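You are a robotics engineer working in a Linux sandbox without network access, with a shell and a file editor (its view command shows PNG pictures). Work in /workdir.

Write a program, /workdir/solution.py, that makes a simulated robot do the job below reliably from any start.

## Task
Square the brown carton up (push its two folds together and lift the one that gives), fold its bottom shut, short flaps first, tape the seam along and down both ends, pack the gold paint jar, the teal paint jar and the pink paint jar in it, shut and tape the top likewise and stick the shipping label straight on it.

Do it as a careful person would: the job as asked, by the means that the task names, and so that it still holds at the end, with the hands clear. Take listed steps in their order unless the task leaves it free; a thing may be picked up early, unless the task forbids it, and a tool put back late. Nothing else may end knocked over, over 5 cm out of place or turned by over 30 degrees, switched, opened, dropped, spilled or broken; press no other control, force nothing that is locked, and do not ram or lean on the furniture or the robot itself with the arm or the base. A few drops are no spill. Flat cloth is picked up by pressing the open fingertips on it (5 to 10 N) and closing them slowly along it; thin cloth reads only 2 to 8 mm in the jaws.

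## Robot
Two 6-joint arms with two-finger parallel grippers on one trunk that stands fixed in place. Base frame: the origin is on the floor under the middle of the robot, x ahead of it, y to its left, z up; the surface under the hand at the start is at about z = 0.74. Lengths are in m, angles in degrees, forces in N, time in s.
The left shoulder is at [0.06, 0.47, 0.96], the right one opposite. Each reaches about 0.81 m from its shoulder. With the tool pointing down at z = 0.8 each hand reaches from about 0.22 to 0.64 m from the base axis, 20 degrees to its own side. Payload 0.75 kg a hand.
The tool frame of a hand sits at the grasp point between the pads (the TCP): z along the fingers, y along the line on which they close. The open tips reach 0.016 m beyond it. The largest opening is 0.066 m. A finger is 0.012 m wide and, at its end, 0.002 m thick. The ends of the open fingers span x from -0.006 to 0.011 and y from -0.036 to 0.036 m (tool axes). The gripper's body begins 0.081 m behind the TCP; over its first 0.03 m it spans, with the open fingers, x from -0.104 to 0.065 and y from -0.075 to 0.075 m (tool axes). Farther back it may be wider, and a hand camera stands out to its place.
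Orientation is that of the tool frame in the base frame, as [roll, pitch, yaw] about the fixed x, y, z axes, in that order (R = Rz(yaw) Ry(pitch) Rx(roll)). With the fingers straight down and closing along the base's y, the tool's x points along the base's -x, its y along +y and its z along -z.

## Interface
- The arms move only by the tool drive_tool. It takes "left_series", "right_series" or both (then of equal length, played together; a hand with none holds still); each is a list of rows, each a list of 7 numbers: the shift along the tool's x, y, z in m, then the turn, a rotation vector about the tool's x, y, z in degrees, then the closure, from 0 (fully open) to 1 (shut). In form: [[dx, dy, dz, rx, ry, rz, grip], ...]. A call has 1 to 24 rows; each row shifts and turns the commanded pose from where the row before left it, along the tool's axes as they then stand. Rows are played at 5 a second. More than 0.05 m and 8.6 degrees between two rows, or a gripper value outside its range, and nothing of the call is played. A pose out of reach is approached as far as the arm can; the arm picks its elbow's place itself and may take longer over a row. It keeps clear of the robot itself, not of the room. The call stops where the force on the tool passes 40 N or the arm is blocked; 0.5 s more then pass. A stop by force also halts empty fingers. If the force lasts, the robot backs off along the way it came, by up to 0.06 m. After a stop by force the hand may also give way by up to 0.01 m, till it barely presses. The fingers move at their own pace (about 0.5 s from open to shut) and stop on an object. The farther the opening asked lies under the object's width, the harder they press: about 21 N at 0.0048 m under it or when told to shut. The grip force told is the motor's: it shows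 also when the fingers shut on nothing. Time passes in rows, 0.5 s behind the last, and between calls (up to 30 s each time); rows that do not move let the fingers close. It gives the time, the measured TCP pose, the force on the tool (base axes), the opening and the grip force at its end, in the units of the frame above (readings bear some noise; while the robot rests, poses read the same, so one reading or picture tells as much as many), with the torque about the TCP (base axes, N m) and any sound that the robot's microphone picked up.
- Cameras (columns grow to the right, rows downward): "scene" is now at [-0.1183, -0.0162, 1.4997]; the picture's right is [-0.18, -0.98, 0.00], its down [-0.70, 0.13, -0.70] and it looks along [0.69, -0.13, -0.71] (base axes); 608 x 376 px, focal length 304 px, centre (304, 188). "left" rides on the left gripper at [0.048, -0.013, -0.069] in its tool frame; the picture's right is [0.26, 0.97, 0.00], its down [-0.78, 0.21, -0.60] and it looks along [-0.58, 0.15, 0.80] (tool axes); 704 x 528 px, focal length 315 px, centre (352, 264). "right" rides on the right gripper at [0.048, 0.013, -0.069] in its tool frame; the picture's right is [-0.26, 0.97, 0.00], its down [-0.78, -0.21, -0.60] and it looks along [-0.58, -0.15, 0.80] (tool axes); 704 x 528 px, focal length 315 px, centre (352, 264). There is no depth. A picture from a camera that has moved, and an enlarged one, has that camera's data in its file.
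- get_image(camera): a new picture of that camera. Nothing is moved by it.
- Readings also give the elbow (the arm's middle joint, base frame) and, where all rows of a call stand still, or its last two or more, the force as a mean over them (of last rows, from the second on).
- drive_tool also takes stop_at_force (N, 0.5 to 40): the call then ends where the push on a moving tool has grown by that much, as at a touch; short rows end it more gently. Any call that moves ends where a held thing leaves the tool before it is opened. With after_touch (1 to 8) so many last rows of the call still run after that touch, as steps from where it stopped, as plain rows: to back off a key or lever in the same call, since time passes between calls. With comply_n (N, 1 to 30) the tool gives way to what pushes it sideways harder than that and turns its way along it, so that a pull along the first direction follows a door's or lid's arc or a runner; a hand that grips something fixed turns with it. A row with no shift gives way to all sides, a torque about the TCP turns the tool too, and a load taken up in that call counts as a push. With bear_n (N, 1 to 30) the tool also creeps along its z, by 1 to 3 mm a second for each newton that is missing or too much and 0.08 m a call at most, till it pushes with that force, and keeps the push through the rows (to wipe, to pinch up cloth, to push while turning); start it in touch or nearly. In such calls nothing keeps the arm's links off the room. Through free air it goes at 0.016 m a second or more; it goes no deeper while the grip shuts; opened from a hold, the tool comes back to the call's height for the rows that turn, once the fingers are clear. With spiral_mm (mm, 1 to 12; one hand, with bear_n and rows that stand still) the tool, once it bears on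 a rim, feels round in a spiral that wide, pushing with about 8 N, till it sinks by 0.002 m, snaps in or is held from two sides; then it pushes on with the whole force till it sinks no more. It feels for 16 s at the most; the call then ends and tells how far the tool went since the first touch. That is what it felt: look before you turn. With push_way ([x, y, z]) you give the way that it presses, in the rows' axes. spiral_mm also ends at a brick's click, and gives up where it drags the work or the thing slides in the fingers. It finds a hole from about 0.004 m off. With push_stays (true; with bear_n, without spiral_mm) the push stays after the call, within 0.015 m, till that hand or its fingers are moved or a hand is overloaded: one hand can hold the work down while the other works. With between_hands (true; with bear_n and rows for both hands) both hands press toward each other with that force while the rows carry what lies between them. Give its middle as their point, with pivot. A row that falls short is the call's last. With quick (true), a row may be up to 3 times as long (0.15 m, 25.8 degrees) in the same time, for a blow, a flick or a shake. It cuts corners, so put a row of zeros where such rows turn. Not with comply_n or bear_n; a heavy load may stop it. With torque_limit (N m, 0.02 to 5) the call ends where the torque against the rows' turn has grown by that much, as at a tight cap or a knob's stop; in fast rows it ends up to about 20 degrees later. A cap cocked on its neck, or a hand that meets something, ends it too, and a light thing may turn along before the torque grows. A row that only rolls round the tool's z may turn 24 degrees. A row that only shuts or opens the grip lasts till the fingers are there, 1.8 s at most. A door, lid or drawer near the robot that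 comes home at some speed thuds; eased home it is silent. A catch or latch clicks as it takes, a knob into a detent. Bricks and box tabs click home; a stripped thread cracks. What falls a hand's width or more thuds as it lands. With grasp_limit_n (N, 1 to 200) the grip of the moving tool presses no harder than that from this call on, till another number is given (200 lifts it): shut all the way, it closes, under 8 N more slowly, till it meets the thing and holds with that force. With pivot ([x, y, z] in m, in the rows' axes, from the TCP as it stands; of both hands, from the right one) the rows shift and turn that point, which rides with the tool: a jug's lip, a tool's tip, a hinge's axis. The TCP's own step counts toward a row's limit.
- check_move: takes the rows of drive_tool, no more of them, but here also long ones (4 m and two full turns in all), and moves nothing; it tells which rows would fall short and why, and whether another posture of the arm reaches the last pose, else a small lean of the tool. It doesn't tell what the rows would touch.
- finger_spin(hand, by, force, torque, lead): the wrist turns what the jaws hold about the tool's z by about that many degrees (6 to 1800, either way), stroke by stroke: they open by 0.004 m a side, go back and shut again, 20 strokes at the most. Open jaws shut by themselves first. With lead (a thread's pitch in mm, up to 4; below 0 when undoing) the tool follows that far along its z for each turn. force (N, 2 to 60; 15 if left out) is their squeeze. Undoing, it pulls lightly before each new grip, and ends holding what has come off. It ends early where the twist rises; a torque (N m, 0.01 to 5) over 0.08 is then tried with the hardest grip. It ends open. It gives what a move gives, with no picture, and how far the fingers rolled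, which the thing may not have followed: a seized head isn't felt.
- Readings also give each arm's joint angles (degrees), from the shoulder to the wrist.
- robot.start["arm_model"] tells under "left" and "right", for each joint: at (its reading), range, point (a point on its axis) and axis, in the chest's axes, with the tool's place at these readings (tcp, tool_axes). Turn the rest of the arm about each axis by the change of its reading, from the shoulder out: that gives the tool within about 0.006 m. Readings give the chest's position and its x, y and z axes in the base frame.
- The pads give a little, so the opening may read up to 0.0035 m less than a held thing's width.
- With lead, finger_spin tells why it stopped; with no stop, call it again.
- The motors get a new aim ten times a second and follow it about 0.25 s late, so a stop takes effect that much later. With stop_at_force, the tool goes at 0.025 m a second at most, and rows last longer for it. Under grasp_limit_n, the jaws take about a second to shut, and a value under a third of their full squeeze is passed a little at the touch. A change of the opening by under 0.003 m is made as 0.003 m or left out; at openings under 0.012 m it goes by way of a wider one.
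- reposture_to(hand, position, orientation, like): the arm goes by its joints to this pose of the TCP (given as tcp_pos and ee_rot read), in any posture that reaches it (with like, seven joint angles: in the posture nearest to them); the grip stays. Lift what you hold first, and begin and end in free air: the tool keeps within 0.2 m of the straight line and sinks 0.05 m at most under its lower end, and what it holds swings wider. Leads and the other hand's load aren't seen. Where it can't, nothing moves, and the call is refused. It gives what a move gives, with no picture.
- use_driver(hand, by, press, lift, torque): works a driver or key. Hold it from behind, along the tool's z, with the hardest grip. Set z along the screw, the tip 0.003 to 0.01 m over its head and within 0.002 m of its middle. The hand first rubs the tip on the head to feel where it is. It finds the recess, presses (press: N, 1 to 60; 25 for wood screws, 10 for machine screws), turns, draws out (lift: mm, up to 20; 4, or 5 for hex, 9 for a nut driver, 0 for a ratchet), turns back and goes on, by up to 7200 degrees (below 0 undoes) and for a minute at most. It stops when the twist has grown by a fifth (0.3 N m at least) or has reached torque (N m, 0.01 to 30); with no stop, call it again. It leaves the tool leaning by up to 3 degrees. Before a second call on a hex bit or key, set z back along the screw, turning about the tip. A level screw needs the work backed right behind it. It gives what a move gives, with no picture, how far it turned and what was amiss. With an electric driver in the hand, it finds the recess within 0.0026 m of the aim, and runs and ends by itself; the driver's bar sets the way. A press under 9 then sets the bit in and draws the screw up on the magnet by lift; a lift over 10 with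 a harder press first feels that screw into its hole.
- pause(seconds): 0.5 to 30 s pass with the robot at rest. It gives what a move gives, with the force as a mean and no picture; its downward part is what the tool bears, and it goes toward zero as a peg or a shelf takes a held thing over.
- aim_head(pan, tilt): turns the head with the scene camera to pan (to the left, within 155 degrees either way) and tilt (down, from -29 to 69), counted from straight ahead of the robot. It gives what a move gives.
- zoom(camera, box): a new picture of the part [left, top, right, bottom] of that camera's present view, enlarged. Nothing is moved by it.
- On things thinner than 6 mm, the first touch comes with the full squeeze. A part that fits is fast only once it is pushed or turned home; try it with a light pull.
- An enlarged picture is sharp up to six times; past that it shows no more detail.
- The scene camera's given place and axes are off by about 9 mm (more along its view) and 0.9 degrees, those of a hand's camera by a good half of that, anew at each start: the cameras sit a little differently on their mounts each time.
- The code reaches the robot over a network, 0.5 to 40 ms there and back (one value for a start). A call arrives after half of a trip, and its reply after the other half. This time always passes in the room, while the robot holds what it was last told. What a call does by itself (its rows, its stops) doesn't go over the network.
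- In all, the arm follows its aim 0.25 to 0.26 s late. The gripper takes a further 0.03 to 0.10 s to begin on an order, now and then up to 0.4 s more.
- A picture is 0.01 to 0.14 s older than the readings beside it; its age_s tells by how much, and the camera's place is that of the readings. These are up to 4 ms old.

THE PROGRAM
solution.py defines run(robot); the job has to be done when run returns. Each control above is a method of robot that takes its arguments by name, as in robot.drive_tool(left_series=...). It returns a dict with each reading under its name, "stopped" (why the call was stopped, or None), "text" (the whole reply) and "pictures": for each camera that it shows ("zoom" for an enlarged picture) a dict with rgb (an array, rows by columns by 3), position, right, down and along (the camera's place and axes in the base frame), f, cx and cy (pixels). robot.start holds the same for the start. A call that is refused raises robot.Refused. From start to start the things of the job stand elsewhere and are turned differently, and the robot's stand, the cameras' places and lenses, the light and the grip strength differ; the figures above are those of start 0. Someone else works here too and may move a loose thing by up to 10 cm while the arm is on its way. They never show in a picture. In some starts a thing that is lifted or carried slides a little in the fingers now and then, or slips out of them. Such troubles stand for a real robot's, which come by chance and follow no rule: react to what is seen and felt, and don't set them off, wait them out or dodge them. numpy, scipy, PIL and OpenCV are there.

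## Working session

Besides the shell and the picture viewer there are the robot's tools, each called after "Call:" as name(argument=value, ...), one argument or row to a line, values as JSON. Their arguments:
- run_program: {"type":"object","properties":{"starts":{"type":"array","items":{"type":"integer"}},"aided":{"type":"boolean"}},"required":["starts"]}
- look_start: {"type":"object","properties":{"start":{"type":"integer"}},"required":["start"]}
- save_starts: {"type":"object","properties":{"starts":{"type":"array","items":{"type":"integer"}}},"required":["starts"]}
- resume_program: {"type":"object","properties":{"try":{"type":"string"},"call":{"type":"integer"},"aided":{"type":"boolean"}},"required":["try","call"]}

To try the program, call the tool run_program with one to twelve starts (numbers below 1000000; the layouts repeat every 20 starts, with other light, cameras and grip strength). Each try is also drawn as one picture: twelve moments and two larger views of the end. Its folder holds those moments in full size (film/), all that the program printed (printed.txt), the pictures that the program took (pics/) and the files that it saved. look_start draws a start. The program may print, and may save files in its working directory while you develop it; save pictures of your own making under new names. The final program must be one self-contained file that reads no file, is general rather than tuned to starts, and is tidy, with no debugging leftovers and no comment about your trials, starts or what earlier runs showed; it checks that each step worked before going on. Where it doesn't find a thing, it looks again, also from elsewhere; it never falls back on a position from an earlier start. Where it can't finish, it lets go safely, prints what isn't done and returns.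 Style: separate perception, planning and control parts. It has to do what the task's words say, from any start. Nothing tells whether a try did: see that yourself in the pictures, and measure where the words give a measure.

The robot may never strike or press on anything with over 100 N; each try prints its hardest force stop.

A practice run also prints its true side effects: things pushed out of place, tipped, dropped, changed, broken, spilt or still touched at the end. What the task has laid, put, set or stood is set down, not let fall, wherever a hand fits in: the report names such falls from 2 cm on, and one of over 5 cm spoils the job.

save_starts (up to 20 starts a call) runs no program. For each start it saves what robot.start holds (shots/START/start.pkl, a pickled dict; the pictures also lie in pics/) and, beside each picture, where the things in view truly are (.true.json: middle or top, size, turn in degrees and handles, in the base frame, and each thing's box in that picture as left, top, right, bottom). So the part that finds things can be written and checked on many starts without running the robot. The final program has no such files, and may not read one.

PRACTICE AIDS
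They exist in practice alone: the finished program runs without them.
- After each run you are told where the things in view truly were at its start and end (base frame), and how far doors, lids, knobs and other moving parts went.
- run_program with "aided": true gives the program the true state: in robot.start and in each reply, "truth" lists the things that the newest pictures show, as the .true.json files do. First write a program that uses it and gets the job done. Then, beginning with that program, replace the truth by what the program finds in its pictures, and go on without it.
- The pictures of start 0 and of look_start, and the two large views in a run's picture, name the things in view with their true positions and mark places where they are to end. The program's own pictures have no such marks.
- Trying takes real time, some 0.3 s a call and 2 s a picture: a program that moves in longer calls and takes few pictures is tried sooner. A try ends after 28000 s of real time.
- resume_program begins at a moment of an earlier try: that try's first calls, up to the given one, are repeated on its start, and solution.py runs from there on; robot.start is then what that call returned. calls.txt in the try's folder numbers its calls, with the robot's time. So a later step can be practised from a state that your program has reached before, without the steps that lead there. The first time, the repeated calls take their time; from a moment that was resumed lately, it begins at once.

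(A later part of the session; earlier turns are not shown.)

Call:
run_program(
  starts=[161,162,163,164,165,166,167,168,169,170,171,172],
  aided=false,
)

```text
start 161: the program ran to its end; ended at 1157 s after 620 calls; force stops 0; side effects: none; picture: runs/121_start161/film.png
truly, at the start (base frame, m): brown carton middle [0.41, -0.223, 0.742], turned -99.0 degrees; gold paint jar middle [0.353, 0.092, 0.772], turned 133.0 degrees; brown carton inside top [0.368, -0.216, 0.818], turned -99.0 degrees; teal paint jar middle [0.503, 0.153, 0.772], turned 133.0 degrees; pink paint jar middle [0.468, -0.009, 0.772], turned -176.0 degrees; shipping label middle [0.622, 0.057, 0.815], turned -99.0 degrees; brown carton left bottom flap middle [0.334, -0.175, 0.748], turned to 0.0 degrees (shut 90.0, open 0.0); brown carton front bottom flap middle [0.325, -0.209, 0.742], turned to 0.0 degrees (shut 90.0, open 0.0); brown carton left wall middle [0.416, -0.189, 0.748], turned to 2.0 degrees (shut 90.0, open 0.0); brown carton left top flap middle [0.497, -0.202, 0.748], turned to 0.0 degrees (shut 90.0, open 0.0); purple t-shirt middle [0.399, 0.303, 0.761], its own corners (two of the hem, then the upper outer ends) [[0.356, 0.295, 0.745], [0.342, 0.322, 0.742], [0.385, 0.258, 0.741], [0.342, 0.376, 0.741]], the middle of its top edge [0.438, 0.292, 0.746], 27% lying open; brown carton back bottom flap middle [0.3, -0.357, 0.751], turned to 0.0 degrees (shut 90.0, open 0.0); brown carton front top flap middle [0.495, -0.238, 0.742], turned to 0.0 degrees (shut 90.0, open 0.0); brown carton back wall middle [0.385, -0.371, 0.751], turned to 178.0 degrees (shut 90.0, open 0.0); brown carton back top flap middle [0.471, -0.385, 0.751], turned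 to 0.0 degrees (shut 90.0, open 0.0); label feeder middle [0.647, 0.053, 0.777], turned -99.0 degrees
truly, at the end (base frame, m): brown carton middle [0.432, -0.046, 0.79], turned -38.0 degrees; gold paint jar middle [0.415, -0.067, 0.776], turned -32.0 degrees; teal paint jar middle [0.349, -0.144, 0.775], turned -169.0 degrees; pink paint jar middle [0.386, -0.11, 0.775], turned -101.0 degrees; shipping label middle [0.403, -0.082, 0.84], turned -128.0 degrees
truly, parts that move: brown carton left bottom flap turns from 90 (shut) to 0 (open) degrees: 0 at the start, -8.7 to 172 on the way, 98.7 at the end; brown carton front bottom flap turns from 90 (shut) to 0 (open) degrees: 0 at the start, 0 to 91.1 on the way, 89.9 at the end; brown carton left wall turns from 90 (shut) to 0 (open) degrees: 2 at the start, 2 to 130.4 on the way, 90.1 at the end; brown carton left top flap turns from 90 (shut) to 0 (open) degrees: 0 at the start, -7 to 172 on the way, 92.8 at the end; brown carton back bottom flap turns from 90 (shut) to 0 (open) degrees: 0 at the start, 0 to 90.6 on the way, 89.9 at the end; brown carton front top flap turns from 90 (shut) to 0 (open) degrees: 0 at the start, -0.4 to 90.5 on the way, 90.5 at the end; brown carton back wall turns from 90 (shut) to 0 (open) degrees: 178 at the start, 49.6 to 178 on the way, 89.9 at the end; brown carton back top flap turns from 90 (shut) to 0 (open) degrees: 0 at the start, -1.3 to 90.5 on the way, 89.8 at the end
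The carton is packed, taped and labelled.

start 162: the program ran to its end; ended at 1184 s after 630 calls; force stops 0; side effects: none; picture: runs/121_start162/film.png
truly, at the start (base frame, m): brown carton middle [0.378, -0.175, 0.742], turned -90.0 degrees; gold paint jar middle [0.423, 0.154, 0.772], turned 150.0 degrees; brown carton inside top [0.336, -0.175, 0.818], turned -90.0 degrees; teal paint jar middle [0.307, 0.054, 0.772], turned 155.0 degrees; pink paint jar middle [0.405, -0.013, 0.772], turned -124.0 degrees; shipping label middle [0.52, 0.08, 0.815], turned -90.0 degrees; brown carton back wall middle [0.378, -0.325, 0.751], turned to 178.0 degrees (shut 90.0, open 0.0); brown carton back top flap middle [0.464, -0.325, 0.751], turned to 0.0 degrees (shut 90.0, open 0.0); brown carton back bottom flap middle [0.292, -0.325, 0.751], turned to 0.0 degrees (shut 90.0, open 0.0); brown carton front top flap middle [0.464, -0.175, 0.742], turned to 0.0 degrees (shut 90.0, open 0.0); brown carton left wall middle [0.378, -0.14, 0.748], turned to 2.0 degrees (shut 90.0, open 0.0); brown carton left top flap middle [0.46, -0.14, 0.748], turned to 0.0 degrees (shut 90.0, open 0.0); carton leaflet middle [0.647, -0.25, 0.873], turned -90.0 degrees; brown carton front bottom flap middle [0.292, -0.175, 0.742], turned to 0.0 degrees (shut 90.0, open 0.0); brown carton left bottom flap middle [0.296, -0.14, 0.748], turned to 0.0 degrees (shut 90.0, open 0.0); purple t-shirt middle [0.349, 0.303, 0.761], its own corners (two of the hem, then the upper outer ends) [[0.306, 0.295, 0.745], [0.292, 0.322, 0.742], [0.335, 0.258, 0.741], [0.292, 0.376, 0.741]], the middle of its top edge [0.388, 0.292, 0.746], 27% lying open
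truly, at the end (base frame, m): brown carton middle [0.421, -0.057, 0.79], turned -40.0 degrees; gold paint jar middle [0.404, -0.077, 0.775], turned -143.0 degrees; teal paint jar middle [0.337, -0.151, 0.776], turned -127.0 degrees; pink paint jar middle [0.378, -0.122, 0.775], turned -43.0 degrees; shipping label middle [0.396, -0.094, 0.84], turned -128.0 degrees
truly, parts that move: brown carton back wall turns from 90 (shut) to 0 (open) degrees: 178 at the start, 47 to 178 on the way, 91.1 at the end; brown carton back top flap turns from 90 (shut) to 0 (open) degrees: 0 at the start, -0.7 to 90.4 on the way, 89.7 at the end; brown carton back bottom flap turns from 90 (shut) to 0 (open) degrees: 0 at the start, 0 to 90.9 on the way, 89.9 at the end; brown carton front top flap turns from 90 (shut) to 0 (open) degrees: 0 at the start, -0.4 to 90.5 on the way, 90.4 at the end; brown carton left wall turns from 90 (shut) to 0 (open) degrees: 2 at the start, 2 to 133 on the way, 88.9 at the end; brown carton left top flap turns from 90 (shut) to 0 (open) degrees: 0 at the start, -8.1 to 172 on the way, 92.7 at the end; brown carton front bottom flap turns from 90 (shut) to 0 (open) degrees: 0 at the start, 0 to 90.9 on the way, 89.9 at the end; brown carton left bottom flap turns from 90 (shut) to 0 (open) degrees: 0 at the start, -9.5 to 172 on the way, 98.1 at the end
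The carton is packed, taped and labelled.

start 163: the program ran to its end; ended at 1420 s after 780 calls; force stops 0; side effects: none; picture: runs/121_start163/film.png
truly, at the start (base frame, m): brown carton middle [0.384, -0.034, 0.742], turned -114.0 degrees; gold paint jar middle [0.442, 0.161, 0.772], turned 173.0 degrees; brown carton inside top [0.345, -0.016, 0.818], turned -114.0 degrees; teal paint jar middle [0.394, 0.262, 0.772], turned -50.0 degrees; pink paint jar middle [0.309, 0.227, 0.772], turned 51.0 degrees; shipping label middle [0.557, 0.248, 0.815], turned -104.0 degrees; brown carton left wall middle [0.398, -0.001, 0.748], turned to 2.0 degrees (shut 90.0, open 0.0); brown carton left bottom flap middle [0.323, 0.032, 0.748], turned to 0.0 degrees (shut 90.0, open 0.0); brown carton front bottom flap middle [0.305, 0.002, 0.742], turned to 0.0 degrees (shut 90.0, open 0.0); brown carton left top flap middle [0.473, -0.035, 0.748], turned to 0.0 degrees (shut 90.0, open 0.0); brown carton front top flap middle [0.463, -0.069, 0.742], turned to 0.0 degrees (shut 90.0, open 0.0); brown carton back wall middle [0.323, -0.17, 0.751], turned to 178.0 degrees (shut 90.0, open 0.0); brown carton back bottom flap middle [0.244, -0.135, 0.751], turned to 0.0 degrees (shut 90.0, open 0.0); brown carton back top flap middle [0.402, -0.206, 0.751], turned to 0.0 degrees (shut 90.0, open 0.0); carton leaflet middle [0.636, -0.09, 0.873], turned -91.0 degrees; purple t-shirt middle [0.349, 0.453, 0.761], its own corners (two of the hem, then the upper outer ends) [[0.306, 0.445, 0.745], [0.292, 0.472, 0.742], [0.335, 0.408, 0.741], [0.292, 0.527, 0.741]], the middle of its top edge [0.388, 0.442, 0.746], 27% lying open
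truly, at the end (base frame, m): brown carton middle [0.396, -0.052, 0.79], turned -37.0 degrees; gold paint jar middle [0.377, -0.073, 0.776], turned -5.0 degrees; teal paint jar middle [0.316, -0.152, 0.775], turned -41.0 degrees; pink paint jar middle [0.353, -0.119, 0.775], turned 114.0 degrees; shipping label middle [0.365, -0.087, 0.841], turned -126.0 degrees
truly, parts that move: brown carton left wall turns from 90 (shut) to 0 (open) degrees: 2 at the start, 2 to 132.9 on the way, 89.7 at the end; brown carton left bottom flap turns from 90 (shut) to 0 (open) degrees: 0 at the start, -7.7 to 172 on the way, 89.7 at the end; brown carton front bottom flap turns from 90 (shut) to 0 (open) degrees: 0 at the start, 0 to 90 on the way, 89.9 at the end; brown carton left top flap turns from 90 (shut) to 0 (open) degrees: 0 at the start, -8.8 to 172 on the way, 91.7 at the end; brown carton front top flap turns from 90 (shut) to 0 (open) degrees: 0 at the start, -1.3 to 90.7 on the way, 90.4 at the end; brown carton back wall turns from 90 (shut) to 0 (open) degrees: 178 at the start, 47.1 to 178 on the way, 90.3 at the end; brown carton back bottom flap turns from 90 (shut) to 0 (open) degrees: 0 at the start, 0 to 90.5 on the way, 89.9 at the end; brown carton back top flap turns from 90 (shut) to 0 (open) degrees: 0 at the start, -0.3 to 90.7 on the way, 89.3 at the end
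Trying to pack the teal jar: the jar is not in the hand.
Trying to shut and tape the top: the tape did not stick to the top.
The carton is packed, taped and labelled.

start 164: the program ran to its end; ended at 1204 s after 632 calls; force stops 0; side effects: none; picture: runs/121_start164/film.png
truly, at the start (base frame, m): brown carton middle [0.328, -0.14, 0.742], turned -77.0 degrees; gold paint jar middle [0.354, 0.198, 0.772], turned 76.0 degrees; brown carton inside top [0.287, -0.15, 0.818], turned -77.0 degrees; teal paint jar middle [0.25, 0.099, 0.772], turned -153.0 degrees; pink paint jar middle [0.356, 0.043, 0.772], turned -96.0 degrees; shipping label middle [0.473, 0.154, 0.815], turned -84.0 degrees; label feeder middle [0.499, 0.157, 0.777], turned -84.0 degrees; brown carton left wall middle [0.32, -0.106, 0.748], turned to 2.0 degrees (shut 90.0, open 0.0); purple t-shirt middle [0.349, 0.353, 0.761], its own corners (two of the hem, then the upper outer ends) [[0.306, 0.345, 0.745], [0.292, 0.372, 0.742], [0.335, 0.308, 0.741], [0.292, 0.426, 0.741]], the middle of its top edge [0.388, 0.342, 0.746], 27% lying open; brown carton left bottom flap middle [0.24, -0.124, 0.748], turned to 0.0 degrees (shut 90.0, open 0.0); brown carton left top flap middle [0.401, -0.088, 0.748], turned to 0.0 degrees (shut 90.0, open 0.0); brown carton front bottom flap middle [0.244, -0.159, 0.742], turned to 0.0 degrees (shut 90.0, open 0.0); brown carton front top flap middle [0.412, -0.121, 0.742], turned to 0.0 degrees (shut 90.0, open 0.0); brown carton back wall middle [0.361, -0.287, 0.751], turned to 178.0 degrees (shut 90.0, open 0.0); brown carton back bottom flap middle [0.276, -0.305, 0.751], turned to 0.0 degrees (shut 90.0, open 0.0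); brown carton back top flap middle [0.445, -0.268, 0.751], turned to 0.0 degrees (shut 90.0, open 0.0)
truly, at the end (base frame, m): brown carton middle [0.394, -0.07, 0.79], turned -40.0 degrees; gold paint jar middle [0.375, -0.088, 0.775], turned 179.0 degrees; teal paint jar middle [0.307, -0.162, 0.776], turned -74.0 degrees; pink paint jar middle [0.347, -0.131, 0.775], turned -59.0 degrees; shipping label middle [0.36, -0.101, 0.84], turned -129.0 degrees
truly, parts that move: brown carton left wall turns from 90 (shut) to 0 (open) degrees: 2 at the start, 2 to 135 on the way, 91.5 at the end; brown carton left bottom flap turns from 90 (shut) to 0 (open) degrees: 0 at the start, -6.4 to 172 on the way, 89.9 at the end; brown carton left top flap turns from 90 (shut) to 0 (open) degrees: 0 at the start, -7.8 to 172 on the way, 96.3 at the end; brown carton front bottom flap turns from 90 (shut) to 0 (open) degrees: 0 at the start, -0.5 to 90.5 on the way, 89.9 at the end; brown carton front top flap turns from 90 (shut) to 0 (open) degrees: 0 at the start, -1.7 to 90.6 on the way, 90.5 at the end; brown carton back wall turns from 90 (shut) to 0 (open) degrees: 178 at the start, 45 to 178 on the way, 88.5 at the end; brown carton back bottom flap turns from 90 (shut) to 0 (open) degrees: 0 at the start, -0.5 to 90.5 on the way, 89.9 at the end; brown carton back top flap turns from 90 (shut) to 0 (open) degrees: 0 at the start, -0.2 to 90.6 on the way, 89.8 at the end
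The carton is packed, taped and labelled.

start 165: the program ran to its end; ended at 1185 s after 645 calls; force stops 0; side effects: none; picture: runs/121_start165/film.png
truly, at the start (base frame, m): brown carton middle [0.434, -0.163, 0.742], turned -94.0 degrees; gold paint jar middle [0.418, 0.122, 0.772], turned 7.0 degrees; brown carton inside top [0.392, -0.16, 0.818], turned -94.0 degrees; teal paint jar middle [0.329, 0.074, 0.772], turned -33.0 degrees; pink paint jar middle [0.45, 0.039, 0.772], turned 170.0 degrees; shipping label middle [0.618, 0.072, 0.815], turned -72.0 degrees; brown carton back bottom flap middle [0.339, -0.307, 0.751], turned to 0.0 degrees (shut 90.0, open 0.0); brown carton front bottom flap middle [0.348, -0.157, 0.742], turned to 0.0 degrees (shut 90.0, open 0.0); brown carton left bottom flap middle [0.354, -0.123, 0.748], turned to 0.0 degrees (shut 90.0, open 0.0); brown carton back wall middle [0.425, -0.312, 0.751], turned to 178.0 degrees (shut 90.0, open 0.0); brown carton left wall middle [0.436, -0.128, 0.748], turned to 2.0 degrees (shut 90.0, open 0.0); purple t-shirt middle [0.399, 0.303, 0.761], its own corners (two of the hem, then the upper outer ends) [[0.356, 0.295, 0.745], [0.342, 0.322, 0.742], [0.385, 0.258, 0.741], [0.342, 0.376, 0.741]], the middle of its top edge [0.438, 0.292, 0.746], 27% lying open; brown carton back top flap middle [0.511, -0.318, 0.751], turned to 0.0 degrees (shut 90.0, open 0.0); brown carton left top flap middle [0.519, -0.133, 0.748], turned to 0.0 degrees (shut 90.0, open 0.0); brown carton front top flap middle [0.52, -0.168, 0.742], turned to 0.0 degrees (shut 90.0, open 0.0); carton leaflet middle [0.673, -0.233, 0.873], turned -92.0 degrees
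truly, at the end (base frame, m): brown carton middle [0.433, -0.05, 0.79], turned -40.0 degrees; gold paint jar middle [0.414, -0.072, 0.776], turned 149.0 degrees; teal paint jar middle [0.347, -0.145, 0.775], turned 49.0 degrees; pink paint jar middle [0.387, -0.113, 0.775], turned -145.0 degrees; shipping label middle [0.406, -0.088, 0.84], turned -131.0 degrees
truly, parts that move: brown carton back bottom flap turns from 90 (shut) to 0 (open) degrees: 0 at the start, 0 to 90.4 on the way, 89.9 at the end; brown carton front bottom flap turns from 90 (shut) to 0 (open) degrees: 0 at the start, 0 to 90.4 on the way, 89.9 at the end; brown carton left bottom flap turns from 90 (shut) to 0 (open) degrees: 0 at the start, -11.6 to 172 on the way, 89.7 at the end; brown carton back wall turns from 90 (shut) to 0 (open) degrees: 178 at the start, 45.8 to 178 on the way, 91.5 at the end; brown carton left wall turns from 90 (shut) to 0 (open) degrees: 2 at the start, 2 to 134.2 on the way, 88.5 at the end; brown carton back top flap turns from 90 (shut) to 0 (open) degrees: 0 at the start, -1.4 to 90.8 on the way, 90.1 at the end; brown carton left top flap turns from 90 (shut) to 0 (open) degrees: 0 at the start, -7.6 to 172 on the way, 102.6 at the end; brown carton front top flap turns from 90 (shut) to 0 (open) degrees: 0 at the start, -0.4 to 90.9 on the way, 90.8 at the end
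Trying to pack the pink jar: the jar was moved.
The carton is packed, taped and labelled.

start 166: the program ran to its end; ended at 1211 s after 640 calls; force stops 0; side effects: none; picture: runs/121_start166/film.png
truly, at the start (base frame, m): brown carton middle [0.368, -0.191, 0.742], turned -72.0 degrees; gold paint jar middle [0.335, -0.01, 0.772], turned -80.0 degrees; brown carton inside top [0.328, -0.204, 0.818], turned -72.0 degrees; teal paint jar middle [0.349, 0.176, 0.772], turned 82.0 degrees; pink paint jar middle [0.419, 0.08, 0.772], turned -131.0 degrees; shipping label middle [0.548, 0.093, 0.815], turned -92.0 degrees; brown carton left wall middle [0.357, -0.158, 0.748], turned to 2.0 degrees (shut 90.0, open 0.0); brown carton left bottom flap middle [0.278, -0.184, 0.748], turned to 0.0 degrees (shut 90.0, open 0.0); brown carton left top flap middle [0.435, -0.132, 0.748], turned to 0.0 degrees (shut 90.0, open 0.0); brown carton front bottom flap middle [0.286, -0.218, 0.742], turned to 0.0 degrees (shut 90.0, open 0.0); brown carton front top flap middle [0.45, -0.164, 0.742], turned to 0.0 degrees (shut 90.0, open 0.0); brown carton back wall middle [0.415, -0.333, 0.751], turned to 178.0 degrees (shut 90.0, open 0.0); brown carton back bottom flap middle [0.333, -0.36, 0.751], turned to 0.0 degrees (shut 90.0, open 0.0); brown carton back top flap middle [0.497, -0.306, 0.751], turned to 0.0 degrees (shut 90.0, open 0.0); purple t-shirt middle [0.399, 0.303, 0.761], its own corners (two of the hem, then the upper outer ends) [[0.356, 0.295, 0.745], [0.342, 0.322, 0.742], [0.385, 0.258, 0.741], [0.342, 0.376, 0.741]], the middle of its top edge [0.438, 0.292, 0.746], 27% lying open; label feeder middle [0.574, 0.092,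 0.777], turned -92.0 degrees
truly, at the end (base frame, m): brown carton middle [0.433, -0.042, 0.79], turned -37.0 degrees; gold paint jar middle [0.412, -0.062, 0.776], turned -100.0 degrees; brown carton inside top [0.386, -0.104, 0.748], turned -37.0 degrees; teal paint jar middle [0.352, -0.141, 0.775], turned 154.0 degrees; pink paint jar middle [0.386, -0.109, 0.775], turned -72.0 degrees; shipping label middle [0.405, -0.077, 0.84], turned -127.0 degrees
truly, parts that move: brown carton left wall turns from 90 (shut) to 0 (open) degrees: 2 at the start, 2 to 135 on the way, 90.8 at the end; brown carton left bottom flap turns from 90 (shut) to 0 (open) degrees: 0 at the start, -9.3 to 172 on the way, 89.7 at the end; brown carton left top flap turns from 90 (shut) to 0 (open) degrees: 0 at the start, -7.9 to 167.4 on the way, 90 at the end; brown carton front bottom flap turns from 90 (shut) to 0 (open) degrees: 0 at the start, 0 to 90.3 on the way, 89.9 at the end; brown carton front top flap turns from 90 (shut) to 0 (open) degrees: 0 at the start, -0.6 to 90.3 on the way, 90.3 at the end; brown carton back wall turns from 90 (shut) to 0 (open) degrees: 178 at the start, 45 to 178 on the way, 89.2 at the end; brown carton back bottom flap turns from 90 (shut) to 0 (open) degrees: 0 at the start, -1.5 to 90.3 on the way, 89.9 at the end; brown carton back top flap turns from 90 (shut) to 0 (open) degrees: 0 at the start, -0.6 to 90.3 on the way, 89.7 at the end
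Trying to square the carton: the carton is not square.
The carton is packed, taped and labelled.

start 167: the program ran to its end; ended at 1223 s after 661 calls; force stops 0; side effects: none; picture: runs/121_start167/film.png
truly, at the start (base frame, m): brown carton middle [0.383, -0.164, 0.742], turned -100.0 degrees; gold paint jar middle [0.291, 0.005, 0.772], turned 151.0 degrees; brown carton inside top [0.341, -0.157, 0.818], turned -100.0 degrees; teal paint jar middle [0.441, 0.114, 0.772], turned -15.0 degrees; pink paint jar middle [0.451, 0.014, 0.772], turned -36.0 degrees; shipping label middle [0.567, 0.008, 0.815], turned -98.0 degrees; brown carton back wall middle [0.356, -0.312, 0.751], turned to 178.0 degrees (shut 90.0, open 0.0); brown carton back bottom flap middle [0.271, -0.297, 0.751], turned to 0.0 degrees (shut 90.0, open 0.0); brown carton left wall middle [0.389, -0.13, 0.748], turned to 2.0 degrees (shut 90.0, open 0.0); brown carton front bottom flap middle [0.298, -0.149, 0.742], turned to 0.0 degrees (shut 90.0, open 0.0); brown carton left bottom flap middle [0.308, -0.115, 0.748], turned to 0.0 degrees (shut 90.0, open 0.0); brown carton back top flap middle [0.441, -0.327, 0.751], turned to 0.0 degrees (shut 90.0, open 0.0); brown carton front top flap middle [0.468, -0.18, 0.742], turned to 0.0 degrees (shut 90.0, open 0.0); brown carton left top flap middle [0.47, -0.144, 0.748], turned to 0.0 degrees (shut 90.0, open 0.0); carton leaflet middle [0.633, -0.294, 0.873], turned -89.0 degrees; purple t-shirt middle [0.349, 0.253, 0.761], its own corners (two of the hem, then the upper outer ends) [[0.306, 0.245, 0.745], [0.292, 0.272, 0.742], [0.335, 0.208, 0.741], [0.292, 0.327, 0.741]], the middle of its top edge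 [0.388, 0.242, 0.746], 27% lying open
truly, at the end (base frame, m): brown carton middle [0.393, -0.063, 0.79], turned -36.0 degrees; teal paint jar middle [0.319, -0.167, 0.775], turned 55.0 degrees; pink paint jar middle [0.353, -0.132, 0.775], turned -11.0 degrees; shipping label middle [0.363, -0.097, 0.841], turned -125.0 degrees
truly, parts that move: brown carton back wall turns from 90 (shut) to 0 (open) degrees: 178 at the start, 46 to 178 on the way, 90.6 at the end; brown carton back bottom flap turns from 90 (shut) to 0 (open) degrees: 0 at the start, 0 to 90.6 on the way, 89.9 at the end; brown carton left wall turns from 90 (shut) to 0 (open) degrees: 2 at the start, 2 to 134 on the way, 89.4 at the end; brown carton front bottom flap turns from 90 (shut) to 0 (open) degrees: 0 at the start, 0 to 90.3 on the way, 89.9 at the end; brown carton left bottom flap turns from 90 (shut) to 0 (open) degrees: 0 at the start, -9.8 to 172 on the way, 90.1 at the end; brown carton back top flap turns from 90 (shut) to 0 (open) degrees: 0 at the start, -1 to 90 on the way, 89.4 at the end; brown carton front top flap turns from 90 (shut) to 0 (open) degrees: 0 at the start, -2.1 to 90.4 on the way, 90.4 at the end; brown carton left top flap turns from 90 (shut) to 0 (open) degrees: 0 at the start, -8.2 to 172 on the way, 91.8 at the end
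Trying to tip the carton on its side: a hand met something.
The carton is packed, taped and labelled.

start 168: the program ran to its end; ended at 607 s after 308 calls; force stops 4, the hardest at 40 N; side effects: order gun is still touched; picture: runs/121_start168/film.png
truly, at the start (base frame, m): brown carton middle [0.424, -0.06, 0.742], turned -99.0 degrees; gold paint jar middle [0.356, 0.224, 0.772], turned 163.0 degrees; brown carton inside top [0.383, -0.053, 0.818], turned -99.0 degrees; teal paint jar middle [0.45, 0.155, 0.772], turned -125.0 degrees; pink paint jar middle [0.459, 0.326, 0.772], turned -110.0 degrees; shipping label middle [0.59, 0.205, 0.815], turned -54.0 degrees; brown carton left bottom flap middle [0.348, -0.012, 0.748], turned to 0.0 degrees (shut 90.0, open 0.0); brown carton front bottom flap middle [0.339, -0.046, 0.742], turned to 0.0 degrees (shut 90.0, open 0.0); brown carton back bottom flap middle [0.315, -0.194, 0.751], turned to 0.0 degrees (shut 90.0, open 0.0); brown carton left wall middle [0.43, -0.025, 0.748], turned to 2.0 degrees (shut 90.0, open 0.0); brown carton back wall middle [0.4, -0.208, 0.751], turned to 178.0 degrees (shut 90.0, open 0.0); purple t-shirt middle [0.399, 0.453, 0.761], its own corners (two of the hem, then the upper outer ends) [[0.356, 0.445, 0.745], [0.342, 0.472, 0.742], [0.385, 0.408, 0.741], [0.342, 0.526, 0.741]], the middle of its top edge [0.438, 0.442, 0.746], 27% lying open; brown carton left top flap middle [0.511, -0.039, 0.748], turned to 0.0 degrees (shut 90.0, open 0.0); brown carton front top flap middle [0.509, -0.074, 0.742], turned to 0.0 degrees (shut 90.0, open 0.0); brown carton back top flap middle [0.485, -0.222, 0.751], turned to 0.0 degrees (shut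 90.0, open 0.0); label feeder middle [0.611, 0.22, 0.777], turned -54.0 degrees
truly, at the end (base frame, m): 
truly, parts that move: brown carton left bottom flap turns from 90 (shut) to 0 (open) degrees: 0 at the start, -10.1 to 172 on the way, 102.3 at the end; brown carton front bottom flap turns from 90 (shut) to 0 (open) degrees: 0 at the start, 0 to 91 on the way, 90.9 at the end; brown carton back bottom flap turns from 90 (shut) to 0 (open) degrees: 0 at the start, 0 to 90.9 on the way, 90.9 at the end; brown carton left wall turns from 90 (shut) to 0 (open) degrees: 2 at the start, 2 to 135 on the way, 89.1 at the end; brown carton back wall turns from 90 (shut) to 0 (open) degrees: 178 at the start, 45 to 178 on the way, 90.9 at the end; brown carton left top flap turns from 90 (shut) to 0 (open) degrees: 0 at the start, -1.2 to 0 on the way, -1 at the end; brown carton front top flap turns from 90 (shut) to 0 (open) degrees: 0 at the start, -0.2 to 6.1 on the way, 0.7 at the end; brown carton back top flap turns from 90 (shut) to 0 (open) degrees: 0 at the start, -0.5 to 1.4 on the way, 1.4 at the end
Trying to move the teal jar aside: the jar was moved.
Trying to square the carton: the carton is not square.
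Trying to shut and tape the bottom: the tape did not stick to the near wall.
Trying to let go: a hand met something.
Trying to let go: a hand met something.
Trying to let go: a hand met something.
Trying to let go: a hand met something.
Not done: shut and tape the bottom, tip the carton on its side, stand the carton on its bottom, pack the gold jar, pack the teal jar, pack the pink jar, set the carton for taping, fold the top's short flaps, shut and tape the top, stick the label on, leave the tape gun in its place.

start 169: the program ran to its end; ended at 1192 s after 641 calls; force stops 0; side effects: none; picture: runs/121_start169/film.png
truly, at the start (base frame, m): brown carton middle [0.398, -0.108, 0.742], turned -103.0 degrees; gold paint jar middle [0.366, 0.097, 0.772], turned -163.0 degrees; brown carton inside top [0.357, -0.099, 0.818], turned -103.0 degrees; teal paint jar middle [0.286, 0.204, 0.772], turned -113.0 degrees; pink paint jar middle [0.41, 0.192, 0.772], turned -80.0 degrees; shipping label middle [0.55, 0.098, 0.815], turned -63.0 degrees; brown carton left bottom flap middle [0.326, -0.056, 0.748], turned to 0.0 degrees (shut 90.0, open 0.0); brown carton left wall middle [0.406, -0.074, 0.748], turned to 2.0 degrees (shut 90.0, open 0.0); brown carton front bottom flap middle [0.314, -0.089, 0.742], turned to 0.0 degrees (shut 90.0, open 0.0); brown carton left top flap middle [0.486, -0.092, 0.748], turned to 0.0 degrees (shut 90.0, open 0.0); brown carton front top flap middle [0.483, -0.127, 0.742], turned to 0.0 degrees (shut 90.0, open 0.0); brown carton back bottom flap middle [0.281, -0.236, 0.751], turned to 0.0 degrees (shut 90.0, open 0.0); brown carton back wall middle [0.366, -0.255, 0.751], turned to 178.0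 degrees (shut 90.0, open 0.0); brown carton back top flap middle [0.45, -0.273, 0.751], turned to 0.0 degrees (shut 90.0, open 0.0); carton leaflet middle [0.647, -0.2, 0.873], turned -90.0 degrees; purple t-shirt middle [0.349, 0.353, 0.761], its own corners (two of the hem, then the upper outer ends) [[0.306, 0.345, 0.745], [0.292, 0.372, 0.742], [0.335, 0.308, 0.741], [0.292, 0.427, 0.741]], the middle of its top edge [0.388, 0.342, 0.746], 27% lying open
truly, at the end (base frame, m): brown carton middle [0.4, -0.069, 0.79], turned -38.0 degrees; gold paint jar middle [0.381, -0.089, 0.776], turned -57.0 degrees; teal paint jar middle [0.316, -0.165, 0.775], turned -36.0 degrees; pink paint jar middle [0.354, -0.132, 0.775], turned -18.0 degrees; shipping label middle [0.378, -0.103, 0.84], turned -131.0 degrees
truly, parts that move: brown carton left bottom flap turns from 90 (shut) to 0 (open) degrees: 0 at the start, -9.5 to 172 on the way, 89.7 at the end; brown carton left wall turns from 90 (shut) to 0 (open) degrees: 2 at the start, 2 to 131.4 on the way, 90.6 at the end; brown carton front bottom flap turns from 90 (shut) to 0 (open) degrees: 0 at the start, -1.5 to 90.5 on the way, 89.9 at the end; brown carton left top flap turns from 90 (shut) to 0 (open) degrees: 0 at the start, -9.2 to 172 on the way, 101.7 at the end; brown carton front top flap turns from 90 (shut) to 0 (open) degrees: 0 at the start, 0 to 91 on the way, 90.9 at the end; brown carton back bottom flap turns from 90 (shut) to 0 (open) degrees: 0 at the start, -1.5 to 90.5 on the way, 89.9 at the end; brown carton back wall turns from 90 (shut) to 0 (open) degrees: 178 at the start, 48.6 to 178 on the way, 89.4 at the end; brown carton back top flap turns from 90 (shut) to 0 (open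) degrees: 0 at the start, -1.1 to 90.9 on the way, 90.2 at the end
The carton is packed, taped and labelled.

start 170: the program ran to its end; ended at 1442 s after 730 calls; force stops 0; side effects: none; picture: runs/121_start170/film.png
truly, at the start (base frame, m): brown carton middle [0.402, 0.021, 0.742], turned -88.0 degrees; gold paint jar middle [0.402, 0.213, 0.772], turned -104.0 degrees; brown carton inside top [0.36, 0.02, 0.818], turned -88.0 degrees; teal paint jar middle [0.441, 0.288, 0.772], turned -21.0 degrees; pink paint jar middle [0.544, 0.166, 0.772], turned 41.0 degrees; shipping label middle [0.601, 0.278, 0.815], turned -87.0 degrees; brown carton front bottom flap middle [0.316, 0.019, 0.742], turned to 0.0 degrees (shut 90.0, open 0.0); brown carton back bottom flap middle [0.32, -0.131, 0.751], turned to 0.0 degrees (shut 90.0, open 0.0); brown carton back wall middle [0.406, -0.129, 0.751], turned to 178.0 degrees (shut 90.0, open 0.0); brown carton left bottom flap middle [0.319, 0.054, 0.748], turned to 0.0 degrees (shut 90.0, open 0.0); brown carton left wall middle [0.401, 0.056, 0.748], turned to 2.0 degrees (shut 90.0, open 0.0); brown carton front top flap middle [0.488, 0.023, 0.742], turned to 0.0 degrees (shut 90.0, open 0.0); brown carton back top flap middle [0.492, -0.127, 0.751], turned to 0.0 degrees (shut 90.0, open 0.0); brown carton left top flap middle [0.484, 0.058, 0.748], turned to 0.0 degrees (shut 90.0, open 0.0); purple t-shirt middle [0.449, 0.453, 0.761], its own corners (two of the hem, then the upper outer ends) [[0.406, 0.445, 0.745], [0.392, 0.472, 0.742], [0.435, 0.408, 0.741], [0.392, 0.526, 0.741]], the middle of its top edge [0.488, 0.442, 0.746], 27% lying open; label feeder middle [0.627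, 0.279, 0.777], turned -87.0 degrees
truly, at the end (base frame, m): brown carton middle [0.433, -0.045, 0.79], turned -35.0 degrees; gold paint jar middle [0.419, -0.07, 0.776], turned 2.0 degrees; teal paint jar middle [0.349, -0.142, 0.775], turned 41.0 degrees; pink paint jar middle [0.39, -0.119, 0.775], turned 92.0 degrees; shipping label middle [0.4, -0.078, 0.84], turned -126.0 degrees
truly, parts that move: brown carton front bottom flap turns from 90 (shut) to 0 (open) degrees: 0 at the start, 0 to 91.1 on the way, 89.9 at the end; brown carton back bottom flap turns from 90 (shut) to 0 (open) degrees: 0 at the start, 0 to 91.1 on the way, 89.9 at the end; brown carton back wall turns from 90 (shut) to 0 (open) degrees: 178 at the start, 45 to 178 on the way, 90.2 at the end; brown carton left bottom flap turns from 90 (shut) to 0 (open) degrees: 0 at the start, -8.3 to 172 on the way, 98.5 at the end; brown carton left wall turns from 90 (shut) to 0 (open) degrees: 2 at the start, 2 to 135 on the way, 89.8 at the end; brown carton front top flap turns from 90 (shut) to 0 (open) degrees: 0 at the start, -0.7 to 90.8 on the way, 90.7 at the end; brown carton back top flap turns from 90 (shut) to 0 (open) degrees: 0 at the start, -3.1 to 91 on the way, 90.4 at the end; brown carton left top flap turns from 90 (shut) to 0 (open) degrees: 0 at the start, -8.4 to 172 on the way, 102.2 at the end
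Trying to move the teal jar aside: the jar was moved.
Trying to square the carton: the carton is not square.
Trying to shut and tape the top: the tape tore off.
The carton is packed, taped and labelled.

start 171: the program ran to its end; ended at 988 s after 544 calls; force stops 1, the hardest at 40 N; side effects: none; picture: runs/121_start171/film.png
truly, at the start (base frame, m): brown carton middle [0.478, -0.075, 0.742], turned -90.0 degrees; gold paint jar middle [0.506, 0.213, 0.772], turned 55.0 degrees; brown carton inside top [0.436, -0.075, 0.818], turned -90.0 degrees; teal paint jar middle [0.361, 0.187, 0.772], turned 16.0 degrees; pink paint jar middle [0.463, 0.09, 0.772], turned -39.0 degrees; shipping label middle [0.62, 0.18, 0.815], turned -90.0 degrees; brown carton left bottom flap middle [0.396, -0.04, 0.748], turned to 0.0 degrees (shut 90.0, open 0.0); brown carton front bottom flap middle [0.392, -0.075, 0.742], turned to 0.0 degrees (shut 90.0, open 0.0); brown carton back bottom flap middle [0.392, -0.225, 0.751], turned to 0.0 degrees (shut 90.0, open 0.0); brown carton left wall middle [0.478, -0.04, 0.748], turned to 2.0 degrees (shut 90.0, open 0.0); brown carton back wall middle [0.478, -0.225, 0.751], turned to 178.0 degrees (shut 90.0, open 0.0); brown carton left top flap middle [0.56, -0.04, 0.748], turned to 0.0 degrees (shut 90.0, open 0.0); brown carton front top flap middle [0.564, -0.075, 0.742], turned to 0.0 degrees (shut 90.0, open 0.0); purple t-shirt middle [0.449, 0.403, 0.761], its own corners (two of the hem, then the upper outer ends) [[0.406, 0.395, 0.745], [0.392, 0.422, 0.742], [0.435, 0.358, 0.741], [0.392, 0.477, 0.741]], the middle of its top edge [0.488, 0.392, 0.746], 27% lying open; brown carton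 back top flap middle [0.564, -0.225, 0.751], turned to 0.0 degrees (shut 90.0, open 0.0); label feeder middle [0.646, 0.18, 0.777], turned -90.0 degrees
truly, at the end (base frame, m): brown carton middle [0.612, -0.065, 0.79], turned -113.0 degrees; gold paint jar middle [0.346, 0.559, 0.772], turned 103.0 degrees; brown carton inside top [0.541, -0.035, 0.748], turned -113.0 degrees; teal paint jar middle [0.368, 0.657, 0.772], turned 91.0 degrees; pink paint jar middle [0.447, 0.6, 0.772], turned 24.0 degrees; shipping label middle [0.62, 0.18, 0.815], turned -90.0 degrees
truly, parts that move: brown carton left bottom flap turns from 90 (shut) to 0 (open) degrees: 0 at the start, -7.9 to 172 on the way, 95.7 at the end; brown carton front bottom flap turns from 90 (shut) to 0 (open) degrees: 0 at the start, -0.1 to 90.3 on the way, 90.1 at the end; brown carton back bottom flap turns from 90 (shut) to 0 (open) degrees: 0 at the start, 0 to 90.6 on the way, 90.3 at the end; brown carton left wall turns from 90 (shut) to 0 (open) degrees: 2 at the start, 2 to 131.8 on the way, 92.3 at the end; brown carton back wall turns from 90 (shut) to 0 (open) degrees: 178 at the start, 48.2 to 178 on the way, 87.7 at the end; brown carton left top flap turns from 90 (shut) to 0 (open) degrees: 0 at the start, -2.4 to 0.1 on the way, -1.5 at the end; brown carton front top flap turns from 90 (shut) to 0 (open) degrees: 0 at the start, -0.5 to 1.7 on the way, 0.8 at the end; brown carton back top flap turns from 90 (shut) to 0 (open) degrees: 0 at the start, 0 to 38.1 on the way, 18.8 at the end
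Trying to open the carton: the carton fell flat again.
Trying to stand the carton up: the carton is not in the hand.
Trying to square the carton: the carton is not square.
Trying to stand the carton on its bottom: the carton is not in the hand.
Trying to stand the carton on its bottom: the carton is not in the hand.
Trying to stand the carton on its bottom: the carton is not in the hand.
Trying to stand the carton on its bottom: a hand met something.
Not done: stand the carton on its bottom, pack the gold jar, pack the teal jar, pack the pink jar, set the carton for taping, fold the top's short flaps, shut and tape the top, stick the label on, leave the tape gun in its place.

start 172: the program ran to its end; ended at 1279 s after 698 calls; force stops 1, the hardest at 40 N; side effects: none; picture: runs/121_start172/film.png
truly, at the start (base frame, m): gold paint jar middle [0.311, 0.158, 0.772], turned 25.0 degrees; brown carton inside top [0.265, -0.036, 0.818], turned -69.0 degrees; teal paint jar middle [0.426, 0.141, 0.772], turned -95.0 degrees; pink paint jar middle [0.306, 0.26, 0.772], turned 46.0 degrees; shipping label middle [0.577, 0.158, 0.815], turned -72.0 degrees; brown carton left wall middle [0.292, 0.012, 0.748], turned to 2.0 degrees (shut 90.0, open 0.0); purple t-shirt middle [0.349, 0.403, 0.761], its own corners (two of the hem, then the upper outer ends) [[0.306, 0.395, 0.745], [0.292, 0.422, 0.742], [0.335, 0.358, 0.741], [0.292, 0.476, 0.741]], the middle of its top edge [0.388, 0.392, 0.746], 27% lying open; brown carton left bottom flap middle [0.214, -0.017, 0.748], turned to 0.0 degrees (shut 90.0, open 0.0); brown carton front bottom flap middle [0.223, -0.052, 0.742], turned to 0.0 degrees (shut 90.0, open 0.0); brown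 carton left top flap middle [0.369, 0.041, 0.748], turned to 0.0 degrees (shut 90.0, open 0.0); brown carton front top flap middle [0.385, 0.009, 0.742], turned to 0.0 degrees (shut 90.0, open 0.0); brown carton back wall middle [0.357, -0.161, 0.751], turned to 178.0 degrees (shut 90.0, open 0.0); brown carton back bottom flap middle [0.276, -0.192, 0.751], turned to 0.0 degrees (shut 90.0, open 0.0); brown carton back top flap middle [0.438, -0.131, 0.751], turned to 0.0 degrees (shut 90.0, open 0.0); folded teal t-shirt middle [0.6, 0.421, 0.77], turned -89.0 degrees; folded teal t-shirt middle [0.606, 0.426, 0.75], turned -91.0 degrees
truly, at the end (base frame, m): brown carton middle [0.407, -0.056, 0.79], turned -40.0 degrees; gold paint jar middle [0.388, -0.075, 0.776], turned 76.0 degrees; teal paint jar middle [0.323, -0.152, 0.775], turned -35.0 degrees; pink paint jar middle [0.361, -0.121, 0.775], turned 114.0 degrees; shipping label middle [0.371, -0.087, 0.84], turned -129.0 degrees
truly, parts that move: brown carton left wall turns from 90 (shut) to 0 (open) degrees: 2 at the start, 2 to 132.2 on the way, 88.7 at the end; brown carton left bottom flap turns from 90 (shut) to 0 (open) degrees: 0 at the start, -8.5 to 172 on the way, 89.7 at the end; brown carton front bottom flap turns from 90 (shut) to 0 (open) degrees: 0 at the start, 0 to 90.4 on the way, 89.9 at the end; brown carton left top flap turns from 90 (shut) to 0 (open) degrees: 0 at the start, -8.2 to 172 on the way, 96.7 at the end; brown carton front top flap turns from 90 (shut) to 0 (open) degrees: 0 at the start, -0.9 to 90.7 on the way, 90.6 at the end; brown carton back wall turns from 90 (shut) to 0 (open) degrees: 178 at the start, 47.8 to 178 on the way, 91.3 at the end; brown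 carton back bottom flap turns from 90 (shut) to 0 (open) degrees: 0 at the start, 0 to 90.5 on the way, 89.9 at the end; brown carton back top flap turns from 90 (shut) to 0 (open) degrees: 0 at the start, -0.2 to 90.6 on the way, 89.8 at the end
Trying to open the carton: a hand met something.
Trying to pack the pink jar: the jar is not in the hand.
The carton is packed, taped and labelled.
```

```bash
cd /workdir; cp solution.py /tmp/final_121.py; rm -rf /tmp/src_121; cp -r src /tmp/src_121; ls runs/121_start168 runs/121_start168/film; ls runs/121_start168/pics | tail -20; tail -40 runs/121_start168/calls.txt | cut -c1-220
```

```text
runs/121_start168:
calls.txt
film
film.png
pics
printed.txt
solution.py

runs/121_start168/film:
00_0s.png
01_14s.png
02_36s.png
03_62s.png
04_107s.png
05_134s.png
06_191s.png
07_243s.png
08_341s.png
09_426s.png
10_563s.png
11_607s.png
226_zoom.json
226_zoom.png
236_zoom.json
236_zoom.png
242_zoom.json
242_zoom.png
250_zoom.json
250_zoom.png
252_zoom.json
252_zoom.png
258_zoom.json
258_zoom.png
268_zoom.json
268_zoom.png
271_zoom.json
271_zoom.png
283_zoom.json
283_zoom.png
308_zoom.json
308_zoom.png
269 498.6 s drive_tool
270 500.3 s drive_tool
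271 501.4 s drive_tool
272 502.6 s drive_tool
273 505.1 s drive_tool
274 506.8 s drive_tool
275 508.0 s drive_tool
276 509.1 s drive_tool
277 511.6 s drive_tool
278 513.4 s drive_tool
279 514.5 s drive_tool
280 515.6 s drive_tool
281 517.0 s drive_tool
282 519.3 s drive_tool
283 520.4 s drive_tool
284 522.1 s drive_tool
285 527.7 s drive_tool
286 528.4 s reposture_to
287 533.4 s drive_tool
288 538.7 s drive_tool
289 542.6 s drive_tool
290 545.4 s drive_tool
291 546.1 s drive_tool
292 548.8 s drive_tool
293 554.0 s drive_tool
294 559.4 s drive_tool
295 563.1 s drive_tool
296 565.9 s drive_tool
297 566.6 s drive_tool
298 569.5 s drive_tool
299 574.8 s drive_tool
300 580.2 s drive_tool
301 583.9 s drive_tool
302 586.6 s drive_tool
303 587.4 s drive_tool
304 590.1 s drive_tool
305 595.2 s drive_tool
306 600.6 s drive_tool
307 604.3 s drive_tool
308 607.1 s drive_tool
```

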